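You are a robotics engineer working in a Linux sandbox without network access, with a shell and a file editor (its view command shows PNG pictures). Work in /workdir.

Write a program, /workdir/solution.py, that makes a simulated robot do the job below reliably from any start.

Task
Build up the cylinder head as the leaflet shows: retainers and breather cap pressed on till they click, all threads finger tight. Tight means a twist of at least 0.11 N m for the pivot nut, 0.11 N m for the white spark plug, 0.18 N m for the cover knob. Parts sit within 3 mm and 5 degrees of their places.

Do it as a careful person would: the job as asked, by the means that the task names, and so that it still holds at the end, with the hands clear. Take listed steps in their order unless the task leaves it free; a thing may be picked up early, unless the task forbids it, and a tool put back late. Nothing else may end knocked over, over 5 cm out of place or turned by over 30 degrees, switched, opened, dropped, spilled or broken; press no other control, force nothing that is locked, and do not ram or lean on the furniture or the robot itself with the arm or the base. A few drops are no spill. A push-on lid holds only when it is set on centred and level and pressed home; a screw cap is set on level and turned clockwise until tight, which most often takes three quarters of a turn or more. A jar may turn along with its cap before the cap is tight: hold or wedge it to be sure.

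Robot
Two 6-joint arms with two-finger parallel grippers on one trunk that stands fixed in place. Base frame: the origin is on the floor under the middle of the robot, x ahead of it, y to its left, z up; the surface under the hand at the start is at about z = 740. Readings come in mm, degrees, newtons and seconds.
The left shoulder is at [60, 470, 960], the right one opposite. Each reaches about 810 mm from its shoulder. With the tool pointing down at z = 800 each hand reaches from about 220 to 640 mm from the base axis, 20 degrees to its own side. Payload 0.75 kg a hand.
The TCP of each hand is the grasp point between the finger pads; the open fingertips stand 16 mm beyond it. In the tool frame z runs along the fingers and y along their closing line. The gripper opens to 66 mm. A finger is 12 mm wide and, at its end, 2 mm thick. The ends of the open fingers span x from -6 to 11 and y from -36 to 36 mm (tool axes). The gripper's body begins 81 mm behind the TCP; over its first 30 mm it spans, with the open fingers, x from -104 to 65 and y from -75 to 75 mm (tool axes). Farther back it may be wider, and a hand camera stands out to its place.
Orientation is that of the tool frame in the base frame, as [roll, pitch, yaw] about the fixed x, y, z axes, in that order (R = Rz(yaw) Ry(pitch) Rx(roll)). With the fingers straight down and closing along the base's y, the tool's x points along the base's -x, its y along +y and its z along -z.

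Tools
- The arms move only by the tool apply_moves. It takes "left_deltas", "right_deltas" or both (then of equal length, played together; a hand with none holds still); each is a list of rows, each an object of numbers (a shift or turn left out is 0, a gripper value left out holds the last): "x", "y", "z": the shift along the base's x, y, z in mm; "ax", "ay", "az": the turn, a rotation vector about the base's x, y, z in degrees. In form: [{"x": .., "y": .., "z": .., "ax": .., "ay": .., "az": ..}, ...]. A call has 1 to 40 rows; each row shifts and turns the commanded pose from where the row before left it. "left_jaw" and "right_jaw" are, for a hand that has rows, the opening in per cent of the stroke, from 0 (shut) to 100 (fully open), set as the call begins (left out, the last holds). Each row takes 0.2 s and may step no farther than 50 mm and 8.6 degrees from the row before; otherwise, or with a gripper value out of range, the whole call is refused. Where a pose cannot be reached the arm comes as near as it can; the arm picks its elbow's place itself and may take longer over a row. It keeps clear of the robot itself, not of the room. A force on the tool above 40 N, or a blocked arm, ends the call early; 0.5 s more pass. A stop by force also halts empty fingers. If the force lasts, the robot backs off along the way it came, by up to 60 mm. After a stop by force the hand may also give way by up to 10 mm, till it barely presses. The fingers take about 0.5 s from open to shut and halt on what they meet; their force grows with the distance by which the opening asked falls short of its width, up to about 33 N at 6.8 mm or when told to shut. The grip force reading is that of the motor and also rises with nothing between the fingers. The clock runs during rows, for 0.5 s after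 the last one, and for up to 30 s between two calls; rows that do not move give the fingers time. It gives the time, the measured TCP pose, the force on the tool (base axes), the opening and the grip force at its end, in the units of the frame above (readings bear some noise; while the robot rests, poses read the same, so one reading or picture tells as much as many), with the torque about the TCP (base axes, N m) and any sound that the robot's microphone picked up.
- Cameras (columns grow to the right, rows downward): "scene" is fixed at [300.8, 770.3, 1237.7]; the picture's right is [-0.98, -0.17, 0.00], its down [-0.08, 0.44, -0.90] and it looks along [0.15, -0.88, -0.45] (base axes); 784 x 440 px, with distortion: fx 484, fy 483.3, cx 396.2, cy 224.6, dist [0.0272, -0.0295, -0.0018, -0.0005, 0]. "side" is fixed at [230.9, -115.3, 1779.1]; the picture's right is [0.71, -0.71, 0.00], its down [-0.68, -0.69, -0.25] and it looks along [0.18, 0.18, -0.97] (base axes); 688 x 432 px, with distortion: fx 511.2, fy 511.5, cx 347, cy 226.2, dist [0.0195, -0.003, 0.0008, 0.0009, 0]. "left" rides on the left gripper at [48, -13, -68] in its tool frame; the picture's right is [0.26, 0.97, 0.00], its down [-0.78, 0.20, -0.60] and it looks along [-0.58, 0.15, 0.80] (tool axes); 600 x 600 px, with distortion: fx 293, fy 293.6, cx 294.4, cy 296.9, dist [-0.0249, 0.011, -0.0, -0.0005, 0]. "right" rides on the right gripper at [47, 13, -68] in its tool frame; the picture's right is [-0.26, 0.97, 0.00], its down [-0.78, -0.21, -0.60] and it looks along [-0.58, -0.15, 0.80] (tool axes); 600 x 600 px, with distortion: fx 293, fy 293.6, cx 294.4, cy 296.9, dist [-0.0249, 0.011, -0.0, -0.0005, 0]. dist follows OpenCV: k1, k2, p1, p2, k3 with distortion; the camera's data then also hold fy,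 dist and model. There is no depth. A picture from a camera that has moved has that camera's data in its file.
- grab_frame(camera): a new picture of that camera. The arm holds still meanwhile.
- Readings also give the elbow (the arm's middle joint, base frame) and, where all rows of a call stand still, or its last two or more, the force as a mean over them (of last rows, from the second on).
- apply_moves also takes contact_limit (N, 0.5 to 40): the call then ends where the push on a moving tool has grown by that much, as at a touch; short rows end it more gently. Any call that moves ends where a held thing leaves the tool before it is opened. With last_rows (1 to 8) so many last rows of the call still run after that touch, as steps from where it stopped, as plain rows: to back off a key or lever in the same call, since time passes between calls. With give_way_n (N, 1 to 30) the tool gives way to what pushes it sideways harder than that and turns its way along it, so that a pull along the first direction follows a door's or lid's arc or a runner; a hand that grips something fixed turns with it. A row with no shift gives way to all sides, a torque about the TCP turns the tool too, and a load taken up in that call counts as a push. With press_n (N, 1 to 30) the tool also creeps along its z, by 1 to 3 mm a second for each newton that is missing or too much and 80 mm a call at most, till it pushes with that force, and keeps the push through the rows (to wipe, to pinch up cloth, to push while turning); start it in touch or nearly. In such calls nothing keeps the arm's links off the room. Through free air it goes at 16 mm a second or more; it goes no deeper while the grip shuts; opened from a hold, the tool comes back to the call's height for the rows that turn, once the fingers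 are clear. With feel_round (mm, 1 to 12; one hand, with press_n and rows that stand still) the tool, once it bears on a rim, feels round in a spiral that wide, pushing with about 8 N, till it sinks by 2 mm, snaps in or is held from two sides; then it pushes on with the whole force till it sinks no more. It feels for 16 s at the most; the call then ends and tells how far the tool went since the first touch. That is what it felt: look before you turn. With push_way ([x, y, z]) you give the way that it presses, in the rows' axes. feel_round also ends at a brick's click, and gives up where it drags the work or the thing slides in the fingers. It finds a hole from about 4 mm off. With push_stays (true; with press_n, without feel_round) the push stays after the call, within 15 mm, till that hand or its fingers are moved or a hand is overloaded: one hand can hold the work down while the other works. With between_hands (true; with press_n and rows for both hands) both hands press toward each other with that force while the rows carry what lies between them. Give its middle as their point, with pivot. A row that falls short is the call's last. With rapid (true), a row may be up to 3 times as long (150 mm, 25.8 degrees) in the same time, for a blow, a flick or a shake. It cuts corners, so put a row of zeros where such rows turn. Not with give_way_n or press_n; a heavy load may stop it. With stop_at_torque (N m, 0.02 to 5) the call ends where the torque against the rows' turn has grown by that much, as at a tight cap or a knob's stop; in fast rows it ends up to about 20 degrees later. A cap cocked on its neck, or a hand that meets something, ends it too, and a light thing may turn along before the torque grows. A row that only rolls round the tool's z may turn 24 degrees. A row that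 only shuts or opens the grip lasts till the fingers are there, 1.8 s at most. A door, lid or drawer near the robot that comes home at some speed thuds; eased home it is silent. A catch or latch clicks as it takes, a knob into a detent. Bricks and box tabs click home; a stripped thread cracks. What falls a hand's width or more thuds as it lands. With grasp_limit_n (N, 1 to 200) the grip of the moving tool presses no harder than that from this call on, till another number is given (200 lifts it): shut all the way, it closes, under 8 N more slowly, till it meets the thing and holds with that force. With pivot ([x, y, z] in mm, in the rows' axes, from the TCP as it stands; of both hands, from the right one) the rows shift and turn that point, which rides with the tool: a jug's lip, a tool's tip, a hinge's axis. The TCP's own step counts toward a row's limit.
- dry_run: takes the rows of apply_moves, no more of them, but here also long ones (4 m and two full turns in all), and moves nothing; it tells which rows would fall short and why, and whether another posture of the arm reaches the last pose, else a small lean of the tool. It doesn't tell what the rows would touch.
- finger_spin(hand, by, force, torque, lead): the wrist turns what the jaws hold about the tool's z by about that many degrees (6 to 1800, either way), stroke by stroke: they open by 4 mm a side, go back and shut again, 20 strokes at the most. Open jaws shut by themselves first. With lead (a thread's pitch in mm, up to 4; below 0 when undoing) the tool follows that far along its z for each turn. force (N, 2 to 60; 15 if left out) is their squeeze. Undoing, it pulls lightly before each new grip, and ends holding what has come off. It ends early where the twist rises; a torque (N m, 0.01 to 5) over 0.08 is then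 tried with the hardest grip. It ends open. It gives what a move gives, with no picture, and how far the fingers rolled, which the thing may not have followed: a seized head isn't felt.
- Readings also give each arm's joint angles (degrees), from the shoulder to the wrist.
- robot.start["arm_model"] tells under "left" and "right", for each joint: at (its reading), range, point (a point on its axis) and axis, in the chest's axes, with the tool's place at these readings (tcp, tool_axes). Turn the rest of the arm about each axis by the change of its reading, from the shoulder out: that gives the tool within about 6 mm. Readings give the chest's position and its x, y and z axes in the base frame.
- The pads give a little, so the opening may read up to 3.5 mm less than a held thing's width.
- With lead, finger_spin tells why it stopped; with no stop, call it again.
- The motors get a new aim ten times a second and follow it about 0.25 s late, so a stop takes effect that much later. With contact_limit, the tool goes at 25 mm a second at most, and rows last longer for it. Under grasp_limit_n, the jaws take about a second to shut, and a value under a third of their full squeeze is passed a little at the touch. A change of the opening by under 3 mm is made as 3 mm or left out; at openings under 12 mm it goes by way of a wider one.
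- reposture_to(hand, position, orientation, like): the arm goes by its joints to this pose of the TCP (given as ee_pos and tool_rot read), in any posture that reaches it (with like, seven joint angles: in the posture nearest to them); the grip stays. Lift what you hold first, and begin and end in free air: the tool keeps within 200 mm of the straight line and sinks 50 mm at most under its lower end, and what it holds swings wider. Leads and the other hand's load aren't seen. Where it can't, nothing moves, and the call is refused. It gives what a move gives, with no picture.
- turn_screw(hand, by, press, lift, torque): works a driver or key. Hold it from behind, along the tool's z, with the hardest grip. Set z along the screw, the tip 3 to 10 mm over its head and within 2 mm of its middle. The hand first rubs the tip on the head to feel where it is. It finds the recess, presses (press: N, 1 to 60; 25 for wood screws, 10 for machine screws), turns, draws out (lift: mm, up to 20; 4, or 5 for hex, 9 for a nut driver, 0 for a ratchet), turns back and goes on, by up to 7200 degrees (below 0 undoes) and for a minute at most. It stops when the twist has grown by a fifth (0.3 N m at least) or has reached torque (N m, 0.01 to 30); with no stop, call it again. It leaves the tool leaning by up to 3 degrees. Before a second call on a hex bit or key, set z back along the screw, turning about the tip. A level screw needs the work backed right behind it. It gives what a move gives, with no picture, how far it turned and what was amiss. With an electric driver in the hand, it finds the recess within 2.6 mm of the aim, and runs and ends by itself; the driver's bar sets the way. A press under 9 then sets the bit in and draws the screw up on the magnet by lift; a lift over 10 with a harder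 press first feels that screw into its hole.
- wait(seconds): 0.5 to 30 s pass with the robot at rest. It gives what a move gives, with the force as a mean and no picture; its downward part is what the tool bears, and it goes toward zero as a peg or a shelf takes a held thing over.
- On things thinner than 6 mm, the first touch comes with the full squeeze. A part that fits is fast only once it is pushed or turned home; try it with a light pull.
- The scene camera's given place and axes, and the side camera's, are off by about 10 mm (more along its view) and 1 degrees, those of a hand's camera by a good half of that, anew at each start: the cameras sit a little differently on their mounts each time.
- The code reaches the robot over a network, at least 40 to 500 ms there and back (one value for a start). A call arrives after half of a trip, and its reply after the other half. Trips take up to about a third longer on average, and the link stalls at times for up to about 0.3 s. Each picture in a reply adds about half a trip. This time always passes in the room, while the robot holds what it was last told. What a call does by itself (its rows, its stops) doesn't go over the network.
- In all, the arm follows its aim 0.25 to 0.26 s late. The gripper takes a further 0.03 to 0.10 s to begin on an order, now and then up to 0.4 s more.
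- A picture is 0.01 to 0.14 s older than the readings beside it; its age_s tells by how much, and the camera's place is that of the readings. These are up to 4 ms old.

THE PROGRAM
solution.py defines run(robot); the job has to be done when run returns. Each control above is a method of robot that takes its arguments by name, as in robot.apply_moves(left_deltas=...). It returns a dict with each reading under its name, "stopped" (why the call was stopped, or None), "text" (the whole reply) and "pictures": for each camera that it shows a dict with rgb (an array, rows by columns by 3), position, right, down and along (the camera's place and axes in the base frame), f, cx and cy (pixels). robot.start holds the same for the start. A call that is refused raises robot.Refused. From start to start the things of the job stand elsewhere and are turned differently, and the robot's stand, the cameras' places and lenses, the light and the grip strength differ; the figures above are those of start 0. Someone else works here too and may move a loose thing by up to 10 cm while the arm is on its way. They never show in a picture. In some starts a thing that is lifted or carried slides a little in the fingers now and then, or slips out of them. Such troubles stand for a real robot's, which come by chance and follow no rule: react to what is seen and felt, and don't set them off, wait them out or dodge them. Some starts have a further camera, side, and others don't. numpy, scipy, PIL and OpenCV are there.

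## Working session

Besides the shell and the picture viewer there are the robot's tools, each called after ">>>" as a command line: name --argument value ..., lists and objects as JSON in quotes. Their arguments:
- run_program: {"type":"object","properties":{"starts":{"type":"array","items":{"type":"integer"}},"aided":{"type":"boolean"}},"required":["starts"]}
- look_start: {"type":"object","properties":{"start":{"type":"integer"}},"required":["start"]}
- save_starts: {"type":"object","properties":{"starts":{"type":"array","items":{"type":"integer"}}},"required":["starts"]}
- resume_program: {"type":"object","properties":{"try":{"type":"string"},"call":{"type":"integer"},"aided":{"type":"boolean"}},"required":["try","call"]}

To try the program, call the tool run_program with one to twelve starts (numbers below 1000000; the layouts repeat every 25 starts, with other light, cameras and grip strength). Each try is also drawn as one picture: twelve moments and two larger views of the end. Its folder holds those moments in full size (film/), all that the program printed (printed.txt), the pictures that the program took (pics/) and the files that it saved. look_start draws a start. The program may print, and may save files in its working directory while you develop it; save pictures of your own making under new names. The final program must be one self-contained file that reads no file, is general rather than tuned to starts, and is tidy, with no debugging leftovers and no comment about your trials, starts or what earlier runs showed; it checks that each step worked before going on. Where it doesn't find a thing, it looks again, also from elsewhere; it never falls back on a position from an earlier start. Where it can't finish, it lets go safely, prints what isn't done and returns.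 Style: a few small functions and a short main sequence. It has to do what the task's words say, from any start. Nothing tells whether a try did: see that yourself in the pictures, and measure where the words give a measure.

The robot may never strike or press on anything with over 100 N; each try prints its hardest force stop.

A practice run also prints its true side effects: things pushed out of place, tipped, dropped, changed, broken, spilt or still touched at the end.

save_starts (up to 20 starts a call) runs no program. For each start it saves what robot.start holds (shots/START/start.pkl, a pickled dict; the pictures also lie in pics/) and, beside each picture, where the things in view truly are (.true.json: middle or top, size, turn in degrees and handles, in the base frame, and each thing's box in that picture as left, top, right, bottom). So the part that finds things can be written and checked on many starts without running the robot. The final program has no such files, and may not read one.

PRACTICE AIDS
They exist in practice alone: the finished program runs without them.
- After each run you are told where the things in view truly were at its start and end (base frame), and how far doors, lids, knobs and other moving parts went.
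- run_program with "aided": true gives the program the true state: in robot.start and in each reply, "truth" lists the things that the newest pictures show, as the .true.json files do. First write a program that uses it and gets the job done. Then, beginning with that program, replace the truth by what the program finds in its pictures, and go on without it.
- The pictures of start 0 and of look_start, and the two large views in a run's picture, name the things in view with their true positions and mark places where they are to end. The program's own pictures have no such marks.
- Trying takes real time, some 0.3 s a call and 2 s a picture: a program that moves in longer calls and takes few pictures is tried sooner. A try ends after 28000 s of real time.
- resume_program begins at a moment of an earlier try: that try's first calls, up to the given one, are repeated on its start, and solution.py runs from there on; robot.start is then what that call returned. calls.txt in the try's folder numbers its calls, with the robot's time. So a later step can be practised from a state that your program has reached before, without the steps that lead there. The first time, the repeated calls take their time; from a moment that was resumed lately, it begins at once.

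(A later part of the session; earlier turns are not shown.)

```bash
cd /workdir; ls -la . src dev tools; wc -l src/*.py
```

```text
.:
total 52
drwxr-xr-x 10 agent agent 4096 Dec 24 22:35 .
drwxr-xr-x 22 root  root  4096 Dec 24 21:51 ..
drwxr-xr-x  3 agent agent 4096 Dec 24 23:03 dev
drwxr-xr-x  2 agent agent 4096 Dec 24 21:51 pics
drwxr-xr-x 55 agent agent 4096 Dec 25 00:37 runs
drwxr-xr-x 27 agent agent 4096 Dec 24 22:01 shots
-rw-r--r--  1 agent agent  871 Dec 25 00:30 solution.py
drwxr-xr-x  3 agent agent 4096 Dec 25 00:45 src
drwxr-xr-x  3 agent agent 4096 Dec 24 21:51 start0
drwxr-xr-x  2 agent agent 4096 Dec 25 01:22 tools
drwxr-xr-x  2 agent agent 4096 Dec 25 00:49 v

dev:
total 44
drwxr-xr-x  3 agent agent 4096 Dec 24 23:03 .
drwxr-xr-x 10 agent agent 4096 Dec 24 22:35 ..
drwxr-xr-x  2 agent agent 4096 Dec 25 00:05 __pycache__
-rw-r--r--  1 agent agent 5377 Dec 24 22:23 base.py
-rw-r--r--  1 agent agent 6800 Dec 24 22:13 edge.py
-rw-r--r--  1 agent agent 8315 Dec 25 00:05 phys.py
-rw-r--r--  1 agent agent  578 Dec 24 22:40 rec.py

src:
total 84
drwxr-xr-x  3 agent agent  4096 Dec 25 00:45 .
drwxr-xr-x 10 agent agent  4096 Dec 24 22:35 ..
drwxr-xr-x  2 agent agent  4096 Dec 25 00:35 __pycache__
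-rw-r--r--  1 agent agent 11048 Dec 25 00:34 arm.py
-rw-r--r--  1 agent agent 16558 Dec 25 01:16 find.py
-rw-r--r--  1 agent agent  6647 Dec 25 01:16 geom.py
-rw-r--r--  1 agent agent  4615 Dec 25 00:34 kin.py
-rw-r--r--  1 agent agent  5895 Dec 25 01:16 parts.py
-rw-r--r--  1 agent agent  2331 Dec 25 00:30 plan.py
-rw-r--r--  1 agent agent  6990 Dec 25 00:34 sight.py
-rw-r--r--  1 agent agent  3486 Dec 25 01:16 world.py

tools:
total 172
drwxr-xr-x  2 agent agent 4096 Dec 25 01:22 .
drwxr-xr-x 10 agent agent 4096 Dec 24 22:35 ..
-rw-r--r--  1 agent agent 1492 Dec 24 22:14 armfit.py
-rw-r--r--  1 agent agent  814 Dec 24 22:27 armfit2.py
-rw-r--r--  1 agent agent 1393 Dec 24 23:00 board.py
-rw-r--r--  1 agent agent  900 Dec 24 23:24 dq.py
-rw-r--r--  1 agent agent 1122 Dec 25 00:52 f1.py
-rw-r--r--  1 agent agent 1381 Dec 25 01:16 f2.py
-rw-r--r--  1 agent agent 1355 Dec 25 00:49 f3.py
-rw-r--r--  1 agent agent 3050 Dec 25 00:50 f4.py
-rw-r--r--  1 agent agent 1053 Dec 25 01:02 f5.py
-rw-r--r--  1 agent agent 1047 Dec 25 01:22 f6.py
-rw-r--r--  1 agent agent  258 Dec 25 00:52 fall.sh
-rw-r--r--  1 agent agent  311 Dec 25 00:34 fing.py
-rw-r--r--  1 agent agent 1539 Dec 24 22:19 fing0.py
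-rw-r--r--  1 agent agent  885 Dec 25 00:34 fing2.py
-rw-r--r--  1 agent agent 2952 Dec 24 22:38 fingfit.py
-rw-r--r--  1 agent agent 4231 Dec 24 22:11 headfit.py
-rw-r--r--  1 agent agent  996 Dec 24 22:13 headfit2.py
-rw-r--r--  1 agent agent  449 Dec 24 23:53 hyst.py
-rw-r--r--  1 agent agent  669 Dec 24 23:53 hyst2.py
-rw-r--r--  1 agent agent  832 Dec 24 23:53 hyst3.py
-rw-r--r--  1 agent agent  626 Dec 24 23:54 hyst4.py
-rw-r--r--  1 agent agent 2667 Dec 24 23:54 ikfit.py
-rw-r--r--  1 agent agent  718 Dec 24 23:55 ikfit2.py
-rw-r--r--  1 agent agent  609 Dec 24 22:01 lay.py
-rw-r--r--  1 agent agent 1860 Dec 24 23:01 leaf.py
-rw-r--r--  1 agent agent 1639 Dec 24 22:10 matfit.py
-rw-r--r--  1 agent agent  708 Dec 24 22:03 mont.py
-rw-r--r--  1 agent agent 1798 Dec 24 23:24 over.py
-rw-r--r--  1 agent agent  767 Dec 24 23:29 plot.py
-rw-r--r--  1 agent agent 1753 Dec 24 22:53 rect.py
-rw-r--r--  1 agent agent 1768 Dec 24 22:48 replay.py
-rw-r--r--  1 agent agent 1130 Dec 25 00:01 servo.py
-rw-r--r--  1 agent agent  974 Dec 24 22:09 sfm.py
-rw-r--r--  1 agent agent  645 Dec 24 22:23 steps.py
-rw-r--r--  1 agent agent 1604 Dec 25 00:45 surv.py
-rw-r--r--  1 agent agent 1168 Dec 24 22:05 t1.py
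-rw-r--r--  1 agent agent  653 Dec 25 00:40 tint.py
-rw-r--r--  1 agent agent 1903 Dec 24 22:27 track.py
-rw-r--r--  1 agent agent 1586 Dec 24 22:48 trackall.py
-rw-r--r--  1 agent agent 1564 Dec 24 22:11 tri.py
  213 src/arm.py
  305 src/find.py
  176 src/geom.py
  104 src/kin.py
  108 src/parts.py
   58 src/plan.py
  140 src/sight.py
   63 src/world.py
 1167 total
```

```bash
cd /workdir; cat src/geom.py src/sight.py
```

```text
import itertools
from collections import namedtuple
from dataclasses import dataclass
from functools import cached_property

import cv2
import numpy as np
from numpy.linalg import inv, norm
from scipy.optimize import LinearConstraint, milp
from scipy.spatial import ConvexHull
from scipy.spatial.transform import Rotation

# ---------------------------------------------------------------- geometry

X, Y, Z = np.eye(3)


def unit(v):
    return np.asarray(v, float) / (norm(v, axis=-1, keepdims=True) + 1e-12)


def turn(degrees):
    """Rotation matrix of a rotation vector."""
    return cv2.Rodrigues(np.radians(np.asarray(degrees, float)))[0]


def turn_vector(rotation):
    return np.degrees(cv2.Rodrigues(np.ascontiguousarray(rotation[:3, :3]))[0].ravel())


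def angle(a, b):
    return np.degrees(np.arccos(np.clip(unit(a) @ unit(b), -1, 1)))


def bearing(v):
    return np.degrees(np.arctan2(v[1], v[0]))


def pose(place=(0, 0, 0), rotation=np.eye(3)):
    frame = np.eye(4)
    frame[:3, :3], frame[:3, 3] = rotation, place
    return frame


def nudge(x):
    return pose(x[:3], turn(x[3:6]))


def apply(frame, points):
    return np.asarray(points, float) @ frame[:3, :3].T + frame[:3, 3]


def apply_each(frames, points):
    return points @ frames[:, :3, :3].transpose(0, 2, 1) + frames[:, None, :3, 3]


def lifted(frame, height, way=Z):
    return pose(height * way) @ frame


def about(point, degrees):
    """The motion that turns round a point."""
    return pose(point, turn(degrees)) @ pose(-np.asarray(point, float))


def ring(radius, z, centre=(0, 0), sides=24):
    t = np.arange(sides) * 2 * np.pi / sides
    return np.c_[centre[0] + radius * np.cos(t), centre[1] + radius * np.sin(t), np.full(sides, z)]


def plate(size, radius, z, centre=(0, 0)):
    """Corners of a rectangle with rounded corners."""
    steps = np.linspace(0, 90, 5 if radius else 1)
    t = np.radians(np.concatenate([steps + 90 * k for k in range(4)]))
    corners = np.repeat([(1, 1), (-1, 1), (-1, -1), (1, -1)], len(steps), 0)
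    xy = centre + corners * (np.array(size) / 2 - radius) + radius * np.c_[np.cos(t), np.sin(t)]
    return np.c_[xy, np.full(len(t), z)]


def prism(outline, top):
    return np.vstack([outline, outline * (1, 1, 0) + top * Z])


def post(radius, bottom, top, centre=(0, 0), sides=24):
    return prism(ring(radius, bottom, centre, sides), top)


def faces(corners):
    """Bounding planes of the convex hull."""
    return np.unique(ConvexHull(corners).equations.round(5), axis=0)


def depth_outside(solids, points):
    """How far each point is, at the least, from the nearest solid; negative inside."""
    return np.min([(points @ s[:, :3].T + s[:, 3]).max(-1) for s in solids], 0)


def entry(solid, eye, rays):
    """After how many of its lengths each ray enters the solid."""
    rate = rays @ solid[:, :3].T
    t = -(solid[:, :3] @ eye + solid[:, 3]) / np.where(rate == 0, 1e-9, rate)
    enter, leave = np.where(rate < 0, t, 0).max(1), np.where(rate >= 0, t, np.inf).min(1)
    return np.where(enter < leave, enter, np.inf)


def behind(solid, eye, points):
    """Which points the solid hides from the eye."""
    return entry(solid, eye, points - eye) < 1.0002


def moved(solids, frame):
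    back = inv(frame)
    return [solid @ back for solid in solids]


def scatter(triangles, area):
    """About one point for each `area` of the triangles, with the number of its triangle."""
    total = np.cumsum(norm(np.cross(*(triangles[:, 1:] - triangles[:, :1]).transpose(1, 0, 2)), axis=1) / 2)
    for n, i in enumerate(np.searchsorted(total, np.arange(area / 2, total[-1], area))):
        a, b = sorted((n * 0.7549 % 1, n * 0.5698 % 1))
        yield i, (a, b - a, 1 - b) @ triangles[i]


class Shape:
    """Convex solids with rims and printed lines on them, sampled along their edges."""

    SMOOTH, SHARP, PRINTED = range(3)

    def __init__(self, solids, rims=(), prints=(), lines=(), step=2.0):
        self.solids = [faces(corners) for corners in solids]
        self.corners = np.vstack([*solids, *lines])
        self.step, rows, skin = step, [], []
        for owner, corners in enumerate(solids):
            hull = ConvexHull(corners)
            skin += [np.r_[p, hull.equations[i, :3], owner] for i, p in scatter(corners[hull.simplices], 2 * step ** 2)]
            for i, k in itertools.product(range(len(hull.simplices)), range(3)):
                j = hull.neighbors[i, k]
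                n1, n2 = hull.equations[[i, j], :3]
                if i < j and n1 @ n2 < 0.9999:
                    ends = corners[np.delete(hull.simplices[i], k)]
                    rows += self._sample(*ends, n1, n2, n1 @ n2 < 0.8, owner)
        for kind, loops in ((self.SHARP, rims), (self.PRINTED, prints)):
            for loop in loops:
                up = unit(np.cross(loop[1] - loop[0], loop[2] - loop[1]))
                for a, b in zip(loop, np.roll(loop, -1, 0)):
                    rows += self._sample(a + 0.1 * up, b + 0.1 * up, up, up, kind, -1)
        for a, b in lines:
            rows += self._sample(a, b, Z, -Z, self.SHARP, -1)
        self.rows, self.skin = (self._bare(np.array(found)) for found in (rows, skin))

    def _sample(self, a, b, n1, n2, kind, owner):
        count = max(1, round(norm(b - a) / self.step))
        return [np.r_[a + (b - a) * (k + 0.5) / count, unit(b - a), n1, n2, kind, norm(b - a) / count, owner] for k in range(count)]

    def _bare(self, rows):
        """Leave out what lies within or against another of the solids."""
        for owner, solid in enumerate(self.solids):
            rows = rows[(rows[:, -1] == owner) | (depth_outside([solid], rows[:, :3]) > 0.01)] if len(rows) else rows
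        return rows

    def _unhidden(self, rows, eye):
        for owner, solid in enumerate(self.solids):
            rows = rows[(rows[:, -1] == owner) | ~behind(solid, eye, rows[:, :3])]
        return rows

    def edges(self, eye):
        """Points, directions and kinds of the edges that show from the eye."""
        rows = self.rows
        f1, f2 = (((eye - rows[:, :3]) * rows[:, k:k + 3]).sum(1) > 0 for k in (6, 9))
        rows = self._unhidden(rows[(f1 != f2) | (f1 & (rows[:, 12] != self.SMOOTH))], eye)
        return rows[:, :3], rows[:, 3:6], rows[:, 12] == self.PRINTED

    def surface(self, eye):
        """Points of the surface that shows from the eye, the area that each shows, and its solid."""
        rows = self._unhidden(self.skin[((eye - self.skin[:, :3]) * self.skin[:, 3:6]).sum(1) > 0], eye)
        return rows[:, :3], 2 * self.step ** 2 * (unit(eye - rows[:, :3]) * rows[:, 3:6]).sum(1), rows[:, 6].astype(int)
from geom import *

# ---------------------------------------------------------------- pictures

BINS = 8


class Picture:
    """A camera frame. `blind` holds the solids, in the camera's frame, that block its view."""

    def __init__(self, data):
        self.rgb = np.ascontiguousarray(data["rgb"])
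        self.focal = np.array([data["f"], data.get("fy", data["f"])])
        self.centre = np.array([data["cx"], data["cy"]])
        self.dist = np.array(data.get("dist", np.zeros(5)), float)
        u, _, v = np.linalg.svd(np.c_[data["right"], data["down"], data["along"]])
        self.pose = pose(data["position"], u @ v)
        self.blind = []

    def pixels(self, points):
        """Pixels of points given in the camera's frame."""
        xy = np.clip(points[..., :2] / np.maximum(points[..., 2:], 1), -1.8, 1.8)
        x, y = xy[..., :1], xy[..., 1:]
        k1, k2, p1, p2, k3 = self.dist
        r = x * x + y * y
        skew = np.concatenate([2 * p1 * x * y + p2 * (r + 2 * x * x), p1 * (r + 2 * y * y) + 2 * p2 * x * y], -1)
        return (xy * (1 + r * (k1 + r * (k2 + r * k3))) + skew) * self.focal + self.centre

    def shows(self, points):
        uv = self.pixels(points)
        seen = (points[:, 2] > 15) & (uv > 4).all(1) & (uv < np.array(self.rgb.shape[1::-1]) - 5).all(1)
        for solid in self.blind:
            seen[seen] = ~behind(solid, np.zeros(3), points[seen])
        return seen

    def outline(self, shape, frame):
        """The visible edges of a shape that stands at `frame` before the camera."""
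        points, ways, printed = shape.edges(inv(frame)[:3, 3])
        seen = self.shows(apply(frame, points))
        points, ways = points[seen], ways[seen]
        uv = self.pixels(apply(frame, points))
        along = unit(self.pixels(apply(frame, points + 0.1 * ways)) - uv)
        return points, uv, along, printed[seen]

    @cached_property
    def tone(self):
        return 16 * np.sqrt(cv2.GaussianBlur(self.rgb.astype(np.float32), (0, 0), 0.8) + 4)

    @cached_property
    def chamfer(self):
        """For each direction, the distance from every pixel to the nearest edge that runs that way."""
        smooth = cv2.GaussianBlur(self.tone, (0, 0), 0.7)
        dx, dy = (cv2.Sobel(smooth, cv2.CV_16S, *d) for d in ((1, 0), (0, 1)))
        size = np.hypot(dx, dy)
        low = max(14.0, 3 * float(np.median(size.max(2))))
        edge = cv2.Canny(dx, dy, low, 1.5 * low, L2gradient=True) > 0
        slope = np.take_along_axis(np.arctan2(dx, -dy), size.argmax(2)[..., None], 2)[..., 0] * BINS / np.pi
        off = [np.abs((slope - k + BINS / 2) % BINS - BINS / 2) for k in range(BINS)]
        return np.array([cv2.distanceTransform(np.uint8(~edge | (o > 0.9)), cv2.DIST_L2, 3) for o in off])

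    def misfit(self, uv, along):
        """Distance from each pixel to an edge of the given direction."""
        way = np.rint(np.arctan2(along[:, 1], along[:, 0]) * BINS / np.pi).astype(int) % BINS
        u, v = (np.clip(np.rint(uv[..., k]).astype(int), 0, self.rgb.shape[1 - k] - 1) for k in (0, 1))
        return self.chamfer[way, v, u]

    def crossings(self, uv, along, printed, window):
        """Offsets and strengths of the four clearest edges on a line across each point."""
        s = np.arange(-window - 3, window + 3.1, 0.5)
        line = uv[:, None] + s[:, None] * (along @ [[0, -1], [1, 0]])[:, None]
        tone = sum(sample(self.tone, line + k * along[:, None]) for k in (-1, 0, 1)) / 3
        step = norm(tone[:, 8:-4] - tone[:, 4:-8], axis=2) / 3.4
        white = cv2.GaussianBlur(tone[..., 0] + tone[..., 2], (7, 1), 1.2)
        left, mid, right = white[:, :-12], white[:, 6:-6], white[:, 12:]
        ridge = np.where(mid - np.maximum(left, right) > 4, (2 * mid - left - right) / 8, 0)
        r = np.where(printed[:, None], ridge, step)
        peaks = np.where((r[:, 1:-1] > r[:, :-2]) & (r[:, 1:-1] >= r[:, 2:]) & (r[:, 1:-1] > 2), r[:, 1:-1], 0)
        i = np.argsort(-peaks, 1)[:, :4]
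        a, b, c = (np.take_along_axis(r, i + k, 1) for k in range(3))
        shift = np.clip((a - c) / (2 * np.minimum(a - 2 * b + c, -1e-6)), -0.5, 0.5)
        return s[i + 7] + shift / 2, np.minimum(np.take_along_axis(peaks, i, 1) / 12, 1)


def sample(image, uv):
    return cv2.remap(image, np.float32(uv), None, cv2.INTER_LINEAR, borderMode=cv2.BORDER_REPLICATE)


def linearise(views, place, x):
    """For each view the visible edge points, and how they move in the picture with x."""
    frames = [place(x + 1e-3 * e) for e in np.eye(len(x))]
    for k, ((picture, shape), frame) in enumerate(zip(views, place(x))):
        points, uv, along, printed = picture.outline(shape, frame)
        if len(points):
            rate = np.stack([picture.pixels(apply(f[k], points)) - uv for f in frames], -1) / 1e-3
            yield picture, uv, along, printed, rate


def search(views, place, x, scales, seed=0):
    """Annealed random search for the x that lays the shapes' edges on the pictures' edges."""
    rng, cloud = np.random.default_rng(seed), None
    found = list(linearise(views, place, x))
    for scale in scales:
        if cloud is None:
            cloud = rng.normal(size=(6000, len(x)))
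        else:
            cloud = cloud[rng.integers(len(cloud), size=(3, 2000))]
            cloud = cloud[0] + (cloud[1] - cloud[2]) * rng.uniform(0, 0.7, (2000, 1)) ** 2
        cost = (cloud ** 2).sum(1) / 400
        for picture, uv, along, _, rate in found:
            few = slice(None, None, 1 + len(uv) // 250)
            guess = uv[few] + np.einsum("pij,nj->npi", rate[few], cloud - x)
            cost += np.minimum(picture.misfit(guess, along[few]) / scale, 1).mean(1) / len(found)
        cloud = cloud[np.argsort(cost)[:120]]
    return cloud[0]


def fit(views, place, x, windows):
    """Fit x, which is standard normal beforehand, so that each (picture, shape) agrees at place(x).

    Returns x, its information matrix and the share of the edges that were found.
    """
    information, share = np.eye(len(x)), 0
    for window in windows:
        sigma, rows = max(0.7, 0.3 * window), []
        for picture, uv, along, printed, rate in linearise(views, place, x):
            across = np.einsum("pi,pij->pj", along @ [[0, -1], [1, 0]], rate)
            rows.append((across, *picture.crossings(uv, along, printed, window)))
        if not rows:
            break
        rate, offset, strength = (np.vstack(column) for column in zip(*rows))
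        step = np.zeros(len(x))
        for _ in range(8):
            error = offset - (rate @ step)[:, None]
            weight = strength * np.exp(-0.5 * (error / sigma) ** 2)
            weight /= weight.sum(1, keepdims=True) + 0.1
            gain = rate.T / (2 * sigma) ** 2
            information = gain * weight.sum(1) @ rate + np.eye(len(x))
            step += np.linalg.solve(information, gain @ (weight * error).sum(1) - x - step)
        x, share = x + step, (weight.sum(1) > 0.4).mean()
    return x, information, share
```

```bash
cd /workdir; cat src/world.py src/kin.py src/parts.py
```

```text
from sight import *

# ---------------------------------------------------------------- the work
# Work frame: the origin is on the board under the middle of the head, x points to the leaflet.

BOARD_SIZE, BOARD_MIDDLE, BOARD_THICK = (309, 721), (-30.1, 0), 10
TABLE_HEIGHT = 740
SIDES = (20, -20)


BLOCKS = [(BOARD_SIZE, BOARD_MIDDLE, 0, 0), ((32.6, 82.6), (80.3, 175.5), 4, 29.5),
          ((39.7, 90.9), (82.5, -176.3), 4, 21), ((34.4, 34.4), (18.2, -165.6), 4, 11.3),
          ((159.5, 163.5), (0, 0), 5, 11), ((8, 120), (-52.5, -165), 0, 8), ((8, 120), (-97.5, -165), 0, 8)]
ENGINE = prism(plate((141.6, 100.4), 18.5, 11), 90)
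TUB = prism(plate((320, 250), 0, -BOARD_THICK, (250, -560)), 85)
TABLE = prism(plate((3000, 3000), 0, -500), -BOARD_THICK)


BLUE, YELLOW, RED, BLACK, WHITE, STEEL = range(6)


def fixtures():
    """The board with its print, the holders and the bare head."""
    solids = [prism(plate(size, radius, 0 if top else -BOARD_THICK, middle), top) for size, middle, radius, top in BLOCKS]
    solids += [ENGINE, prism(plate((98, 94), 18.5, 90, (18, 0)), 98), post(7.4, 98, 118, (18, 0))]
    for y in SIDES:
        solids += [post(5.5, 98, 128, (18, y)), post(3.8, 128, 147, (18, y)), post(2.6, 104, 127, (-4, y))]
    rims = [ring(11.6, 98, (-54.2, 0)), ring(7.9, 98, (-54.2, 0)), plate((77.2, 71.5), 7.4, 104, (18, 0)),
            ring(7.2, 21, (82.5, -150.6)), ring(3.1, 21, (82.5, -205.8)), ring(4.7, 11.3, (18.2, -165.6))]
    prints = [ring(13.9, 0, (x, y)) for x in (-125, -65) for y in (150, 200)]
    prints += [ring(11.8, 0, (x, 270.1)) for x in (-124.7, -65)]
    prints += [plate((66.8, 25.3), 5, 0, (3.5, y)) for y in (150, 200)]
    prints += [plate((167.2, 172.2), 5, 0), plate((107.2, 104.2), 5, 0, (-15.2, -285.7))]
    return Shape(solids, rims, prints, step=4)


def floor_height(xy):
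    """The height of what a thing would rest on there."""
    height = np.full(xy.shape[:-1], -float(BOARD_THICK))
    for size, middle, _, top in BLOCKS:
        height[(np.abs(xy[..., 0] - middle[0]) < size[0] / 2) & (np.abs(xy[..., 1] - middle[1]) < size[1] / 2)] = top
    return height


def find_board(pictures):
    """The rough pose of the work frame in the base frame, from the board's green."""
    grid = np.dstack([*np.mgrid[0:1000:8, -1000:1000:8], np.full((125, 250), TABLE_HEIGHT + BOARD_THICK)])
    green, seen = np.zeros((2, *grid.shape[:2]), np.float32)
    for picture in pictures:
        points = apply(inv(picture.pose), grid)
        r, g, b = sample(cv2.blur(np.float32(picture.rgb), (3, 3)), picture.pixels(points)).transpose(2, 0, 1) + 4
        shown = picture.shows(points.reshape(-1, 3)).reshape(seen.shape)
        green += shown * (g > 1.27 * r) * (g > b) * (b > 0.7 * g)
        seen += shown * (g > 0.4 * np.percentile(picture.rgb, 90))
    vote, fits = green / np.maximum(np.maximum(seen, green), 1), []
    for yaw in np.arange(-30, 30.1, 1.5):
        cells = np.dstack(np.mgrid[-440:441:8, -440:441:8]) @ turn(yaw * Z)[:2, :2]
        inside = (np.abs(cells - BOARD_MIDDLE) < np.divide(BOARD_SIZE, 2)).all(2) & (np.abs(cells) > 80).any(2)
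        score = cv2.filter2D(vote, -1, np.float32(inside), borderType=cv2.BORDER_CONSTANT)
        score = cv2.GaussianBlur(score, (0, 0), 2)
        fits.append((score.max(), yaw, grid.reshape(-1, 3)[score.argmax()]))
    score, yaw, place = max(fits, key=lambda found: found[0] * (1 - (found[1] / 100) ** 2))
    return pose(place, turn(yaw * Z)) if score > 300 else None
from world import *

# ---------------------------------------------------------------- the arms' build

UPPER, FORE, HAND, BEND = 305.86, 300.0, 199.7, 11.236
LIMITS = np.array([(-170, 170), (-100, 66), (16, 170), (-165, 165), (-100, 121), (-170, 170)])
DOWN = np.diag([-1.0, 1, -1])
STROKE = 66.0
FINGER_TIP = np.array([(-1.32, -0.1, 14.7), (8.43, 0.04, 15), (8.28, 1.9, 15), (-1.3, 1.9, 14.7)])
FINGER_ROOT = np.array([(-13.83, 3.4, -20), (15.03, 3.85, -20), (15.3, 17.28, -20), (-13.8, 17.3, -20)])


def forward(q):
    """The tool's pose, from the shoulder, at these joint angles."""
    waist = turn(q[0] * Z)
    fore = waist @ turn((q[1] + q[2]) * Y)
    tool = fore @ turn(q[3] * Z) @ turn(q[4] * Y) @ turn(q[5] * Z)
    return pose(UPPER * waist @ turn((q[1] + BEND) * Y) @ Z + FORE * fore @ Z + HAND * tool @ Z, tool)


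def inverse(tool, near):
    """Joint angles for a pose from the shoulder, the wrist most like `near`; None beyond reach."""
    wrist = tool[:3, 3] - HAND * tool[:3, 2]
    cosine = (wrist @ wrist - UPPER ** 2 - FORE ** 2) / (2 * UPPER * FORE)
    if abs(cosine) > 1:
        return None
    elbow = np.arccos(cosine)
    lean = np.degrees(np.arctan2(FORE * np.sin(elbow), UPPER + FORE * cosine))
    q = [bearing(wrist), angle(wrist, Z) - lean - BEND, np.degrees(elbow) + BEND]
    m = (turn(q[0] * Z) @ turn((q[1] + q[2]) * Y)).T @ tool[:3, :3]
    ways = [np.r_[q, bearing(s * m[:2, 2]), s * angle(m[:, 2], Z), bearing((-s * m[2, 0], s * m[2, 1]))]
            for s in (1, -1)]
    return min(ways, key=lambda way: np.abs(way - near)[3:5].sum())


def fingers(gap, length=1.0, margin=0.0):
    """Corners of both fingers; `length` 1 reaches 35 mm back from the tips."""
    corners = np.vstack([FINGER_TIP, FINGER_TIP + length * (FINGER_ROOT - FINGER_TIP)])
    corners = corners + margin * np.array([(-1, -1, 1), (1, -1, 1), (1, 1, 1), (-1, 1, 1)] * 2)
    return [(corners + gap / 2 * Y) * (1, s, 1) for s in (1, -1)]


def finger_outline(gap):
    pairs = ((0, 4), (0, 1), (2, 6))
    return Shape([], lines=[finger[[a, b]] for finger in fingers(gap, 0.9) for a, b in pairs], step=1.0)


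class Calibration:
    """Kalman filter of what one arm's readings leave out.

    State: the work's place and turn (4), the camera's seat (6), steady (6) and passing (6) joint errors.
    """

    PRIOR = np.r_[25, 25, 3, 3, 5, 5, 8, 0.7, 0.7, 0.7, 1.5, 1, 1, 3, 2.5, 4, np.zeros(6)]
    PLAY = np.array([0.1, 0.12, 0.12, 0.25, 0.25, 0.3])

    def __init__(self, work, mount):
        self.work, self.mount, self.q = work, mount, None
        self.state, self.spread = np.zeros(22), np.diag(self.PRIOR ** 2)

    def base(self, state=None):
        """The shoulder's pose in the work frame."""
        s = self.state if state is None else state
        return inv(self.work @ pose(s[:3], turn(s[3] * Z)))

    def offset(self, state=None):
        s = self.state if state is None else state
        return s[10:16] + s[16:]

    def tool(self, q, state=None):
        return self.base(state) @ forward(q + self.offset(state))

    def seat(self, state=None):
        return self.mount @ nudge((self.state if state is None else state)[4:10])

    def travel(self, q):
        """The passing errors fade as the joints move."""
        way = 1e3 if self.q is None else np.abs(q - self.q) + 0.1 * np.abs(q - self.q).max()
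        keep = np.r_[np.ones(16), np.exp(-(way + 0.3) / 12) * np.ones(6)]
        self.q, self.state = q, self.state * keep
        self.spread = keep[:, None] * self.spread * keep + np.diag((1 - keep ** 2) * np.r_[np.zeros(16), self.PLAY] ** 2)

    def learn(self, picture, shape, frame_of, least=0.65):
        """Correct the state from a shape that stands at frame_of(state) before the camera."""
        root = np.linalg.cholesky(self.spread + 1e-9 * np.eye(22))
        views, x = [(picture, shape)], np.zeros(22)

        def place(x):
            return [frame_of(self.state + root @ x)]

        found = list(linearise(views, place, x))
        if not found or len(found[0][1]) < 40:
            return 0
        doubt = np.median(norm(found[0][4], axis=(1, 2)))
        for attempt in range(4 if doubt > 4 else 1):
            if doubt > 4:
                x = search(views, place, x, np.geomspace(doubt, 3, int(doubt ** 0.4) + 7), attempt)
            x, information, share = fit(views, place, x, (7, 4, 2, 2))
            if share > least:
                break
        self.debug = doubt, x @ x, len(found[0][1])
        if share > least:
            self.state, self.spread = self.state + root @ x, root @ inv(information) @ root.T
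        return share
from kin import *

# ---------------------------------------------------------------- the parts
# A part's frame has its origin in the middle of its underside.

UPRIGHT, FLIPPED, LYING, ON_EDGE = (turn(degrees * X) for degrees in (0, 180, 90, -90))


@dataclass(eq=False)
class Kind:
    name: str
    pieces: list            # corners and colour of each convex piece
    rims: list
    rests: list             # the ways it may come to lie
    grips: list             # middle, heading and width of each grip
    heights: tuple          # over its place: clear of all, about to enter, resting loosely
    lean: float = 35        # of the hand, at the most, when it goes in
    turns: int = 24         # how often in a full turn it looks the same
    reversible: bool = False
    weight: float = 0       # height of its centre of mass over its middle

    def __post_init__(self):
        solids, self.tints = [corners for corners, _ in self.pieces], np.array([tint for _, tint in self.pieces])
        low, high = np.vstack(solids).min(0), np.vstack(solids).max(0)
        self.middle, self.size, self.breadth = (low + high) / 2, norm(high - low), min(high - low)
        self.shape = Shape(solids, self.rims, step=1 + (self.size > 120))
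        self.sketch = Shape(solids, self.rims, step=min(self.size, 2.5 * self.breadth + 15) / 12)
        corners = self.shape.corners[ConvexHull(self.shape.corners).vertices]
        self.hull = np.vstack([self.sketch.skin[:, :3], corners[::1 + (self.turns > 6)]])
        self.long = X if self.turns < 3 else Z

    def alike(self, frame):
        """The poses that can't be told from this one."""
        ends = [frame, frame @ about(self.middle, 180 * X)][:1 + self.reversible]
        return [end @ pose(rotation=turn(360 * k / self.turns * Z)) for end in ends for k in range(self.turns)]


def hexagon(across, bottom, top):
    return post(across / 3 ** 0.5, bottom, top, sides=6)


def lathe(*profile):
    return np.vstack([ring(radius, z) for radius, z in profile])


def bore(radius, top):
    return [ring(radius, top), ring(radius, 0)[::-1]]


def band(outer, inner, top):
    """A flat loop as convex pieces."""
    pairs = zip(outer, inner, np.roll(outer, 1, 0), np.roll(inner, 1, 0))
    return [prism(np.array(corners), top) for corners in pairs]


def both_ways(middle, heading, width):
    return [(middle, heading, width), (middle, heading + 180, width)]


SPRING = Kind("valve spring", [(post(9.5, 0, 21), BLUE)], bore(7.5, 21), [UPRIGHT, LYING],
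              [((0, 0, 15), 0, 19)], (35, 35, 0), reversible=True)
RETAINER = Kind("spring retainer", [(post(10.2, 0, 6.7), BLACK)], bore(4.1, 6.7), [UPRIGHT, LYING],
                [((0, 0, 6.3), 0, 20)], (12, 12, 1), reversible=True)
ROD = Kind("push rod", [(lathe((1, 0), (2.6, 0.8), (3.5, 2.5), (3.5, 91.5), (2.6, 93.2), (1, 94)), STEEL)], [], [LYING],
           [((0, 0, 85), 0, 6.5)], (62, 62, 0), lean=70, reversible=True)
ROCKER = Kind("rocker arm", [(prism(np.vstack([ring(5.4, 0, (-21.8, 0)), ring(7.7, 0, (23.5, 0))]), 10), STEEL),
                             (prism(np.vstack([ring(8.5, 0), ring(5, 0, (-12, 0), 4), ring(5, 0, (12, 0), 4)]), 10), STEEL),
                             (lathe((5.5, 10), (4.1, 12.2), (1.5, 13.3)) + 24 * X, STEEL)],
              [*bore(4.5, 10), ring(5.6, 10, (24, 0))], [UPRIGHT, LYING, ON_EDGE],
              both_ways((3, 0, 6.5), 0, 16.4), (23, 23, 0), turns=1)
NUT = Kind("pivot nut", [(hexagon(13.6, 1.2, 12.6), YELLOW), (post(8.3, 0, 1.2), YELLOW)], bore(4.3, 12.6), [UPRIGHT, FLIPPED, LYING],
           [((0, 0, 8.5), 0, 13.5)], (13.5, 13.5, 8), turns=6)
PLUG = Kind("spark plug", [(post(6.7, 1, 17.5), BLACK), (post(9.2, 17.5, 25.4), STEEL), (hexagon(20.9, 25.4, 35.3), STEEL),
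                           (lathe((6, 35.3), (5.4, 69.5)), WHITE), (post(2, 69.5, 77), STEEL)], [], [LYING],
            [((0, 0, 45), heading, 11.5) for heading in (0, 15, 30, 45)], (20, 20, 10), lean=100, turns=6, weight=-10)
GASKET = Kind("gasket", [(piece, YELLOW) for piece in band(plate((98, 94), 18, 0), plate((80, 76), 9, 0), 4)], [], [UPRIGHT],
              [grip for x in (-27, -14, 0, 14, 27) for grip in both_ways((x, 42.5, 6.3), 0, 9)] + both_ways((44.5, 0, 6.3), 90, 9),
              (58, 14, 7), lean=40, turns=2)
COVER = Kind("rocker cover", [(prism(plate((87, 82.2), 11.7, 3), 53.5), RED), (prism(plate((98, 94), 17.6, 0), 3), RED),
                              (prism(plate((65, 35.5), 8.5, 53.5, (6.5, 0)), 65), RED)],
             [ring(3.2, 65), ring(4.6, 65, (28, 0))], [UPRIGHT], both_ways((0, 0, 60.5), 0, 35), (54, 6, 0), turns=1)
KNOB = Kind("cover knob", [(post(13.3, 65, 76), BLACK), (post(6, 59.5, 65), STEEL), (post(2.6, 0, 59.5), STEEL)], [], [LYING],
            [((0, 0, 69.5), 0, 26)], (62, 62, 9), lean=100, weight=12)
CAP = Kind("breather cap", [(lathe((8.8, 9.3), (8.8, 21.3), (6.6, 24)), YELLOW), (lathe((3.3, 0), (4.2, 1.5), (4.2, 9.3)), BLACK)], [],
           [LYING, FLIPPED], [((0, 0, 16), 0, 17.5)], (12, 12, 5), lean=100, weight=4)


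@dataclass(eq=False)
class Part:
    kind: Kind
    goal: np.ndarray
    home: np.ndarray = None     # where it stands in a holder
    pose: np.ndarray = None
    placed: bool = False
    done: bool = False

    def solids(self):
        return [] if self.pose is None else moved(self.kind.shape.solids, self.pose)


def parts_list():
    """In the leaflet's order."""
    pairs = [(SPRING, -4, 96), (RETAINER, -4, 118.5), (ROD, 42, 38), (ROCKER, 18, 128.5), (NUT, 18, 138.6)]
    singles = [(PLUG, -54.2, 82), (GASKET, 18, 98), (COVER, 18, 102), (KNOB, 18, 108), (CAP, 46, 157.7)]
    parts = [Part(kind, pose((x, y, z))) for kind, x, z in pairs for y in SIDES]
    for part, y in zip((part for part in parts if part.kind is ROD), (200, 150)):
        part.home = part.pose = pose((80.3, y, 0))
    return parts + [Part(kind, pose((x, 0, z))) for kind, x, z in singles]
```

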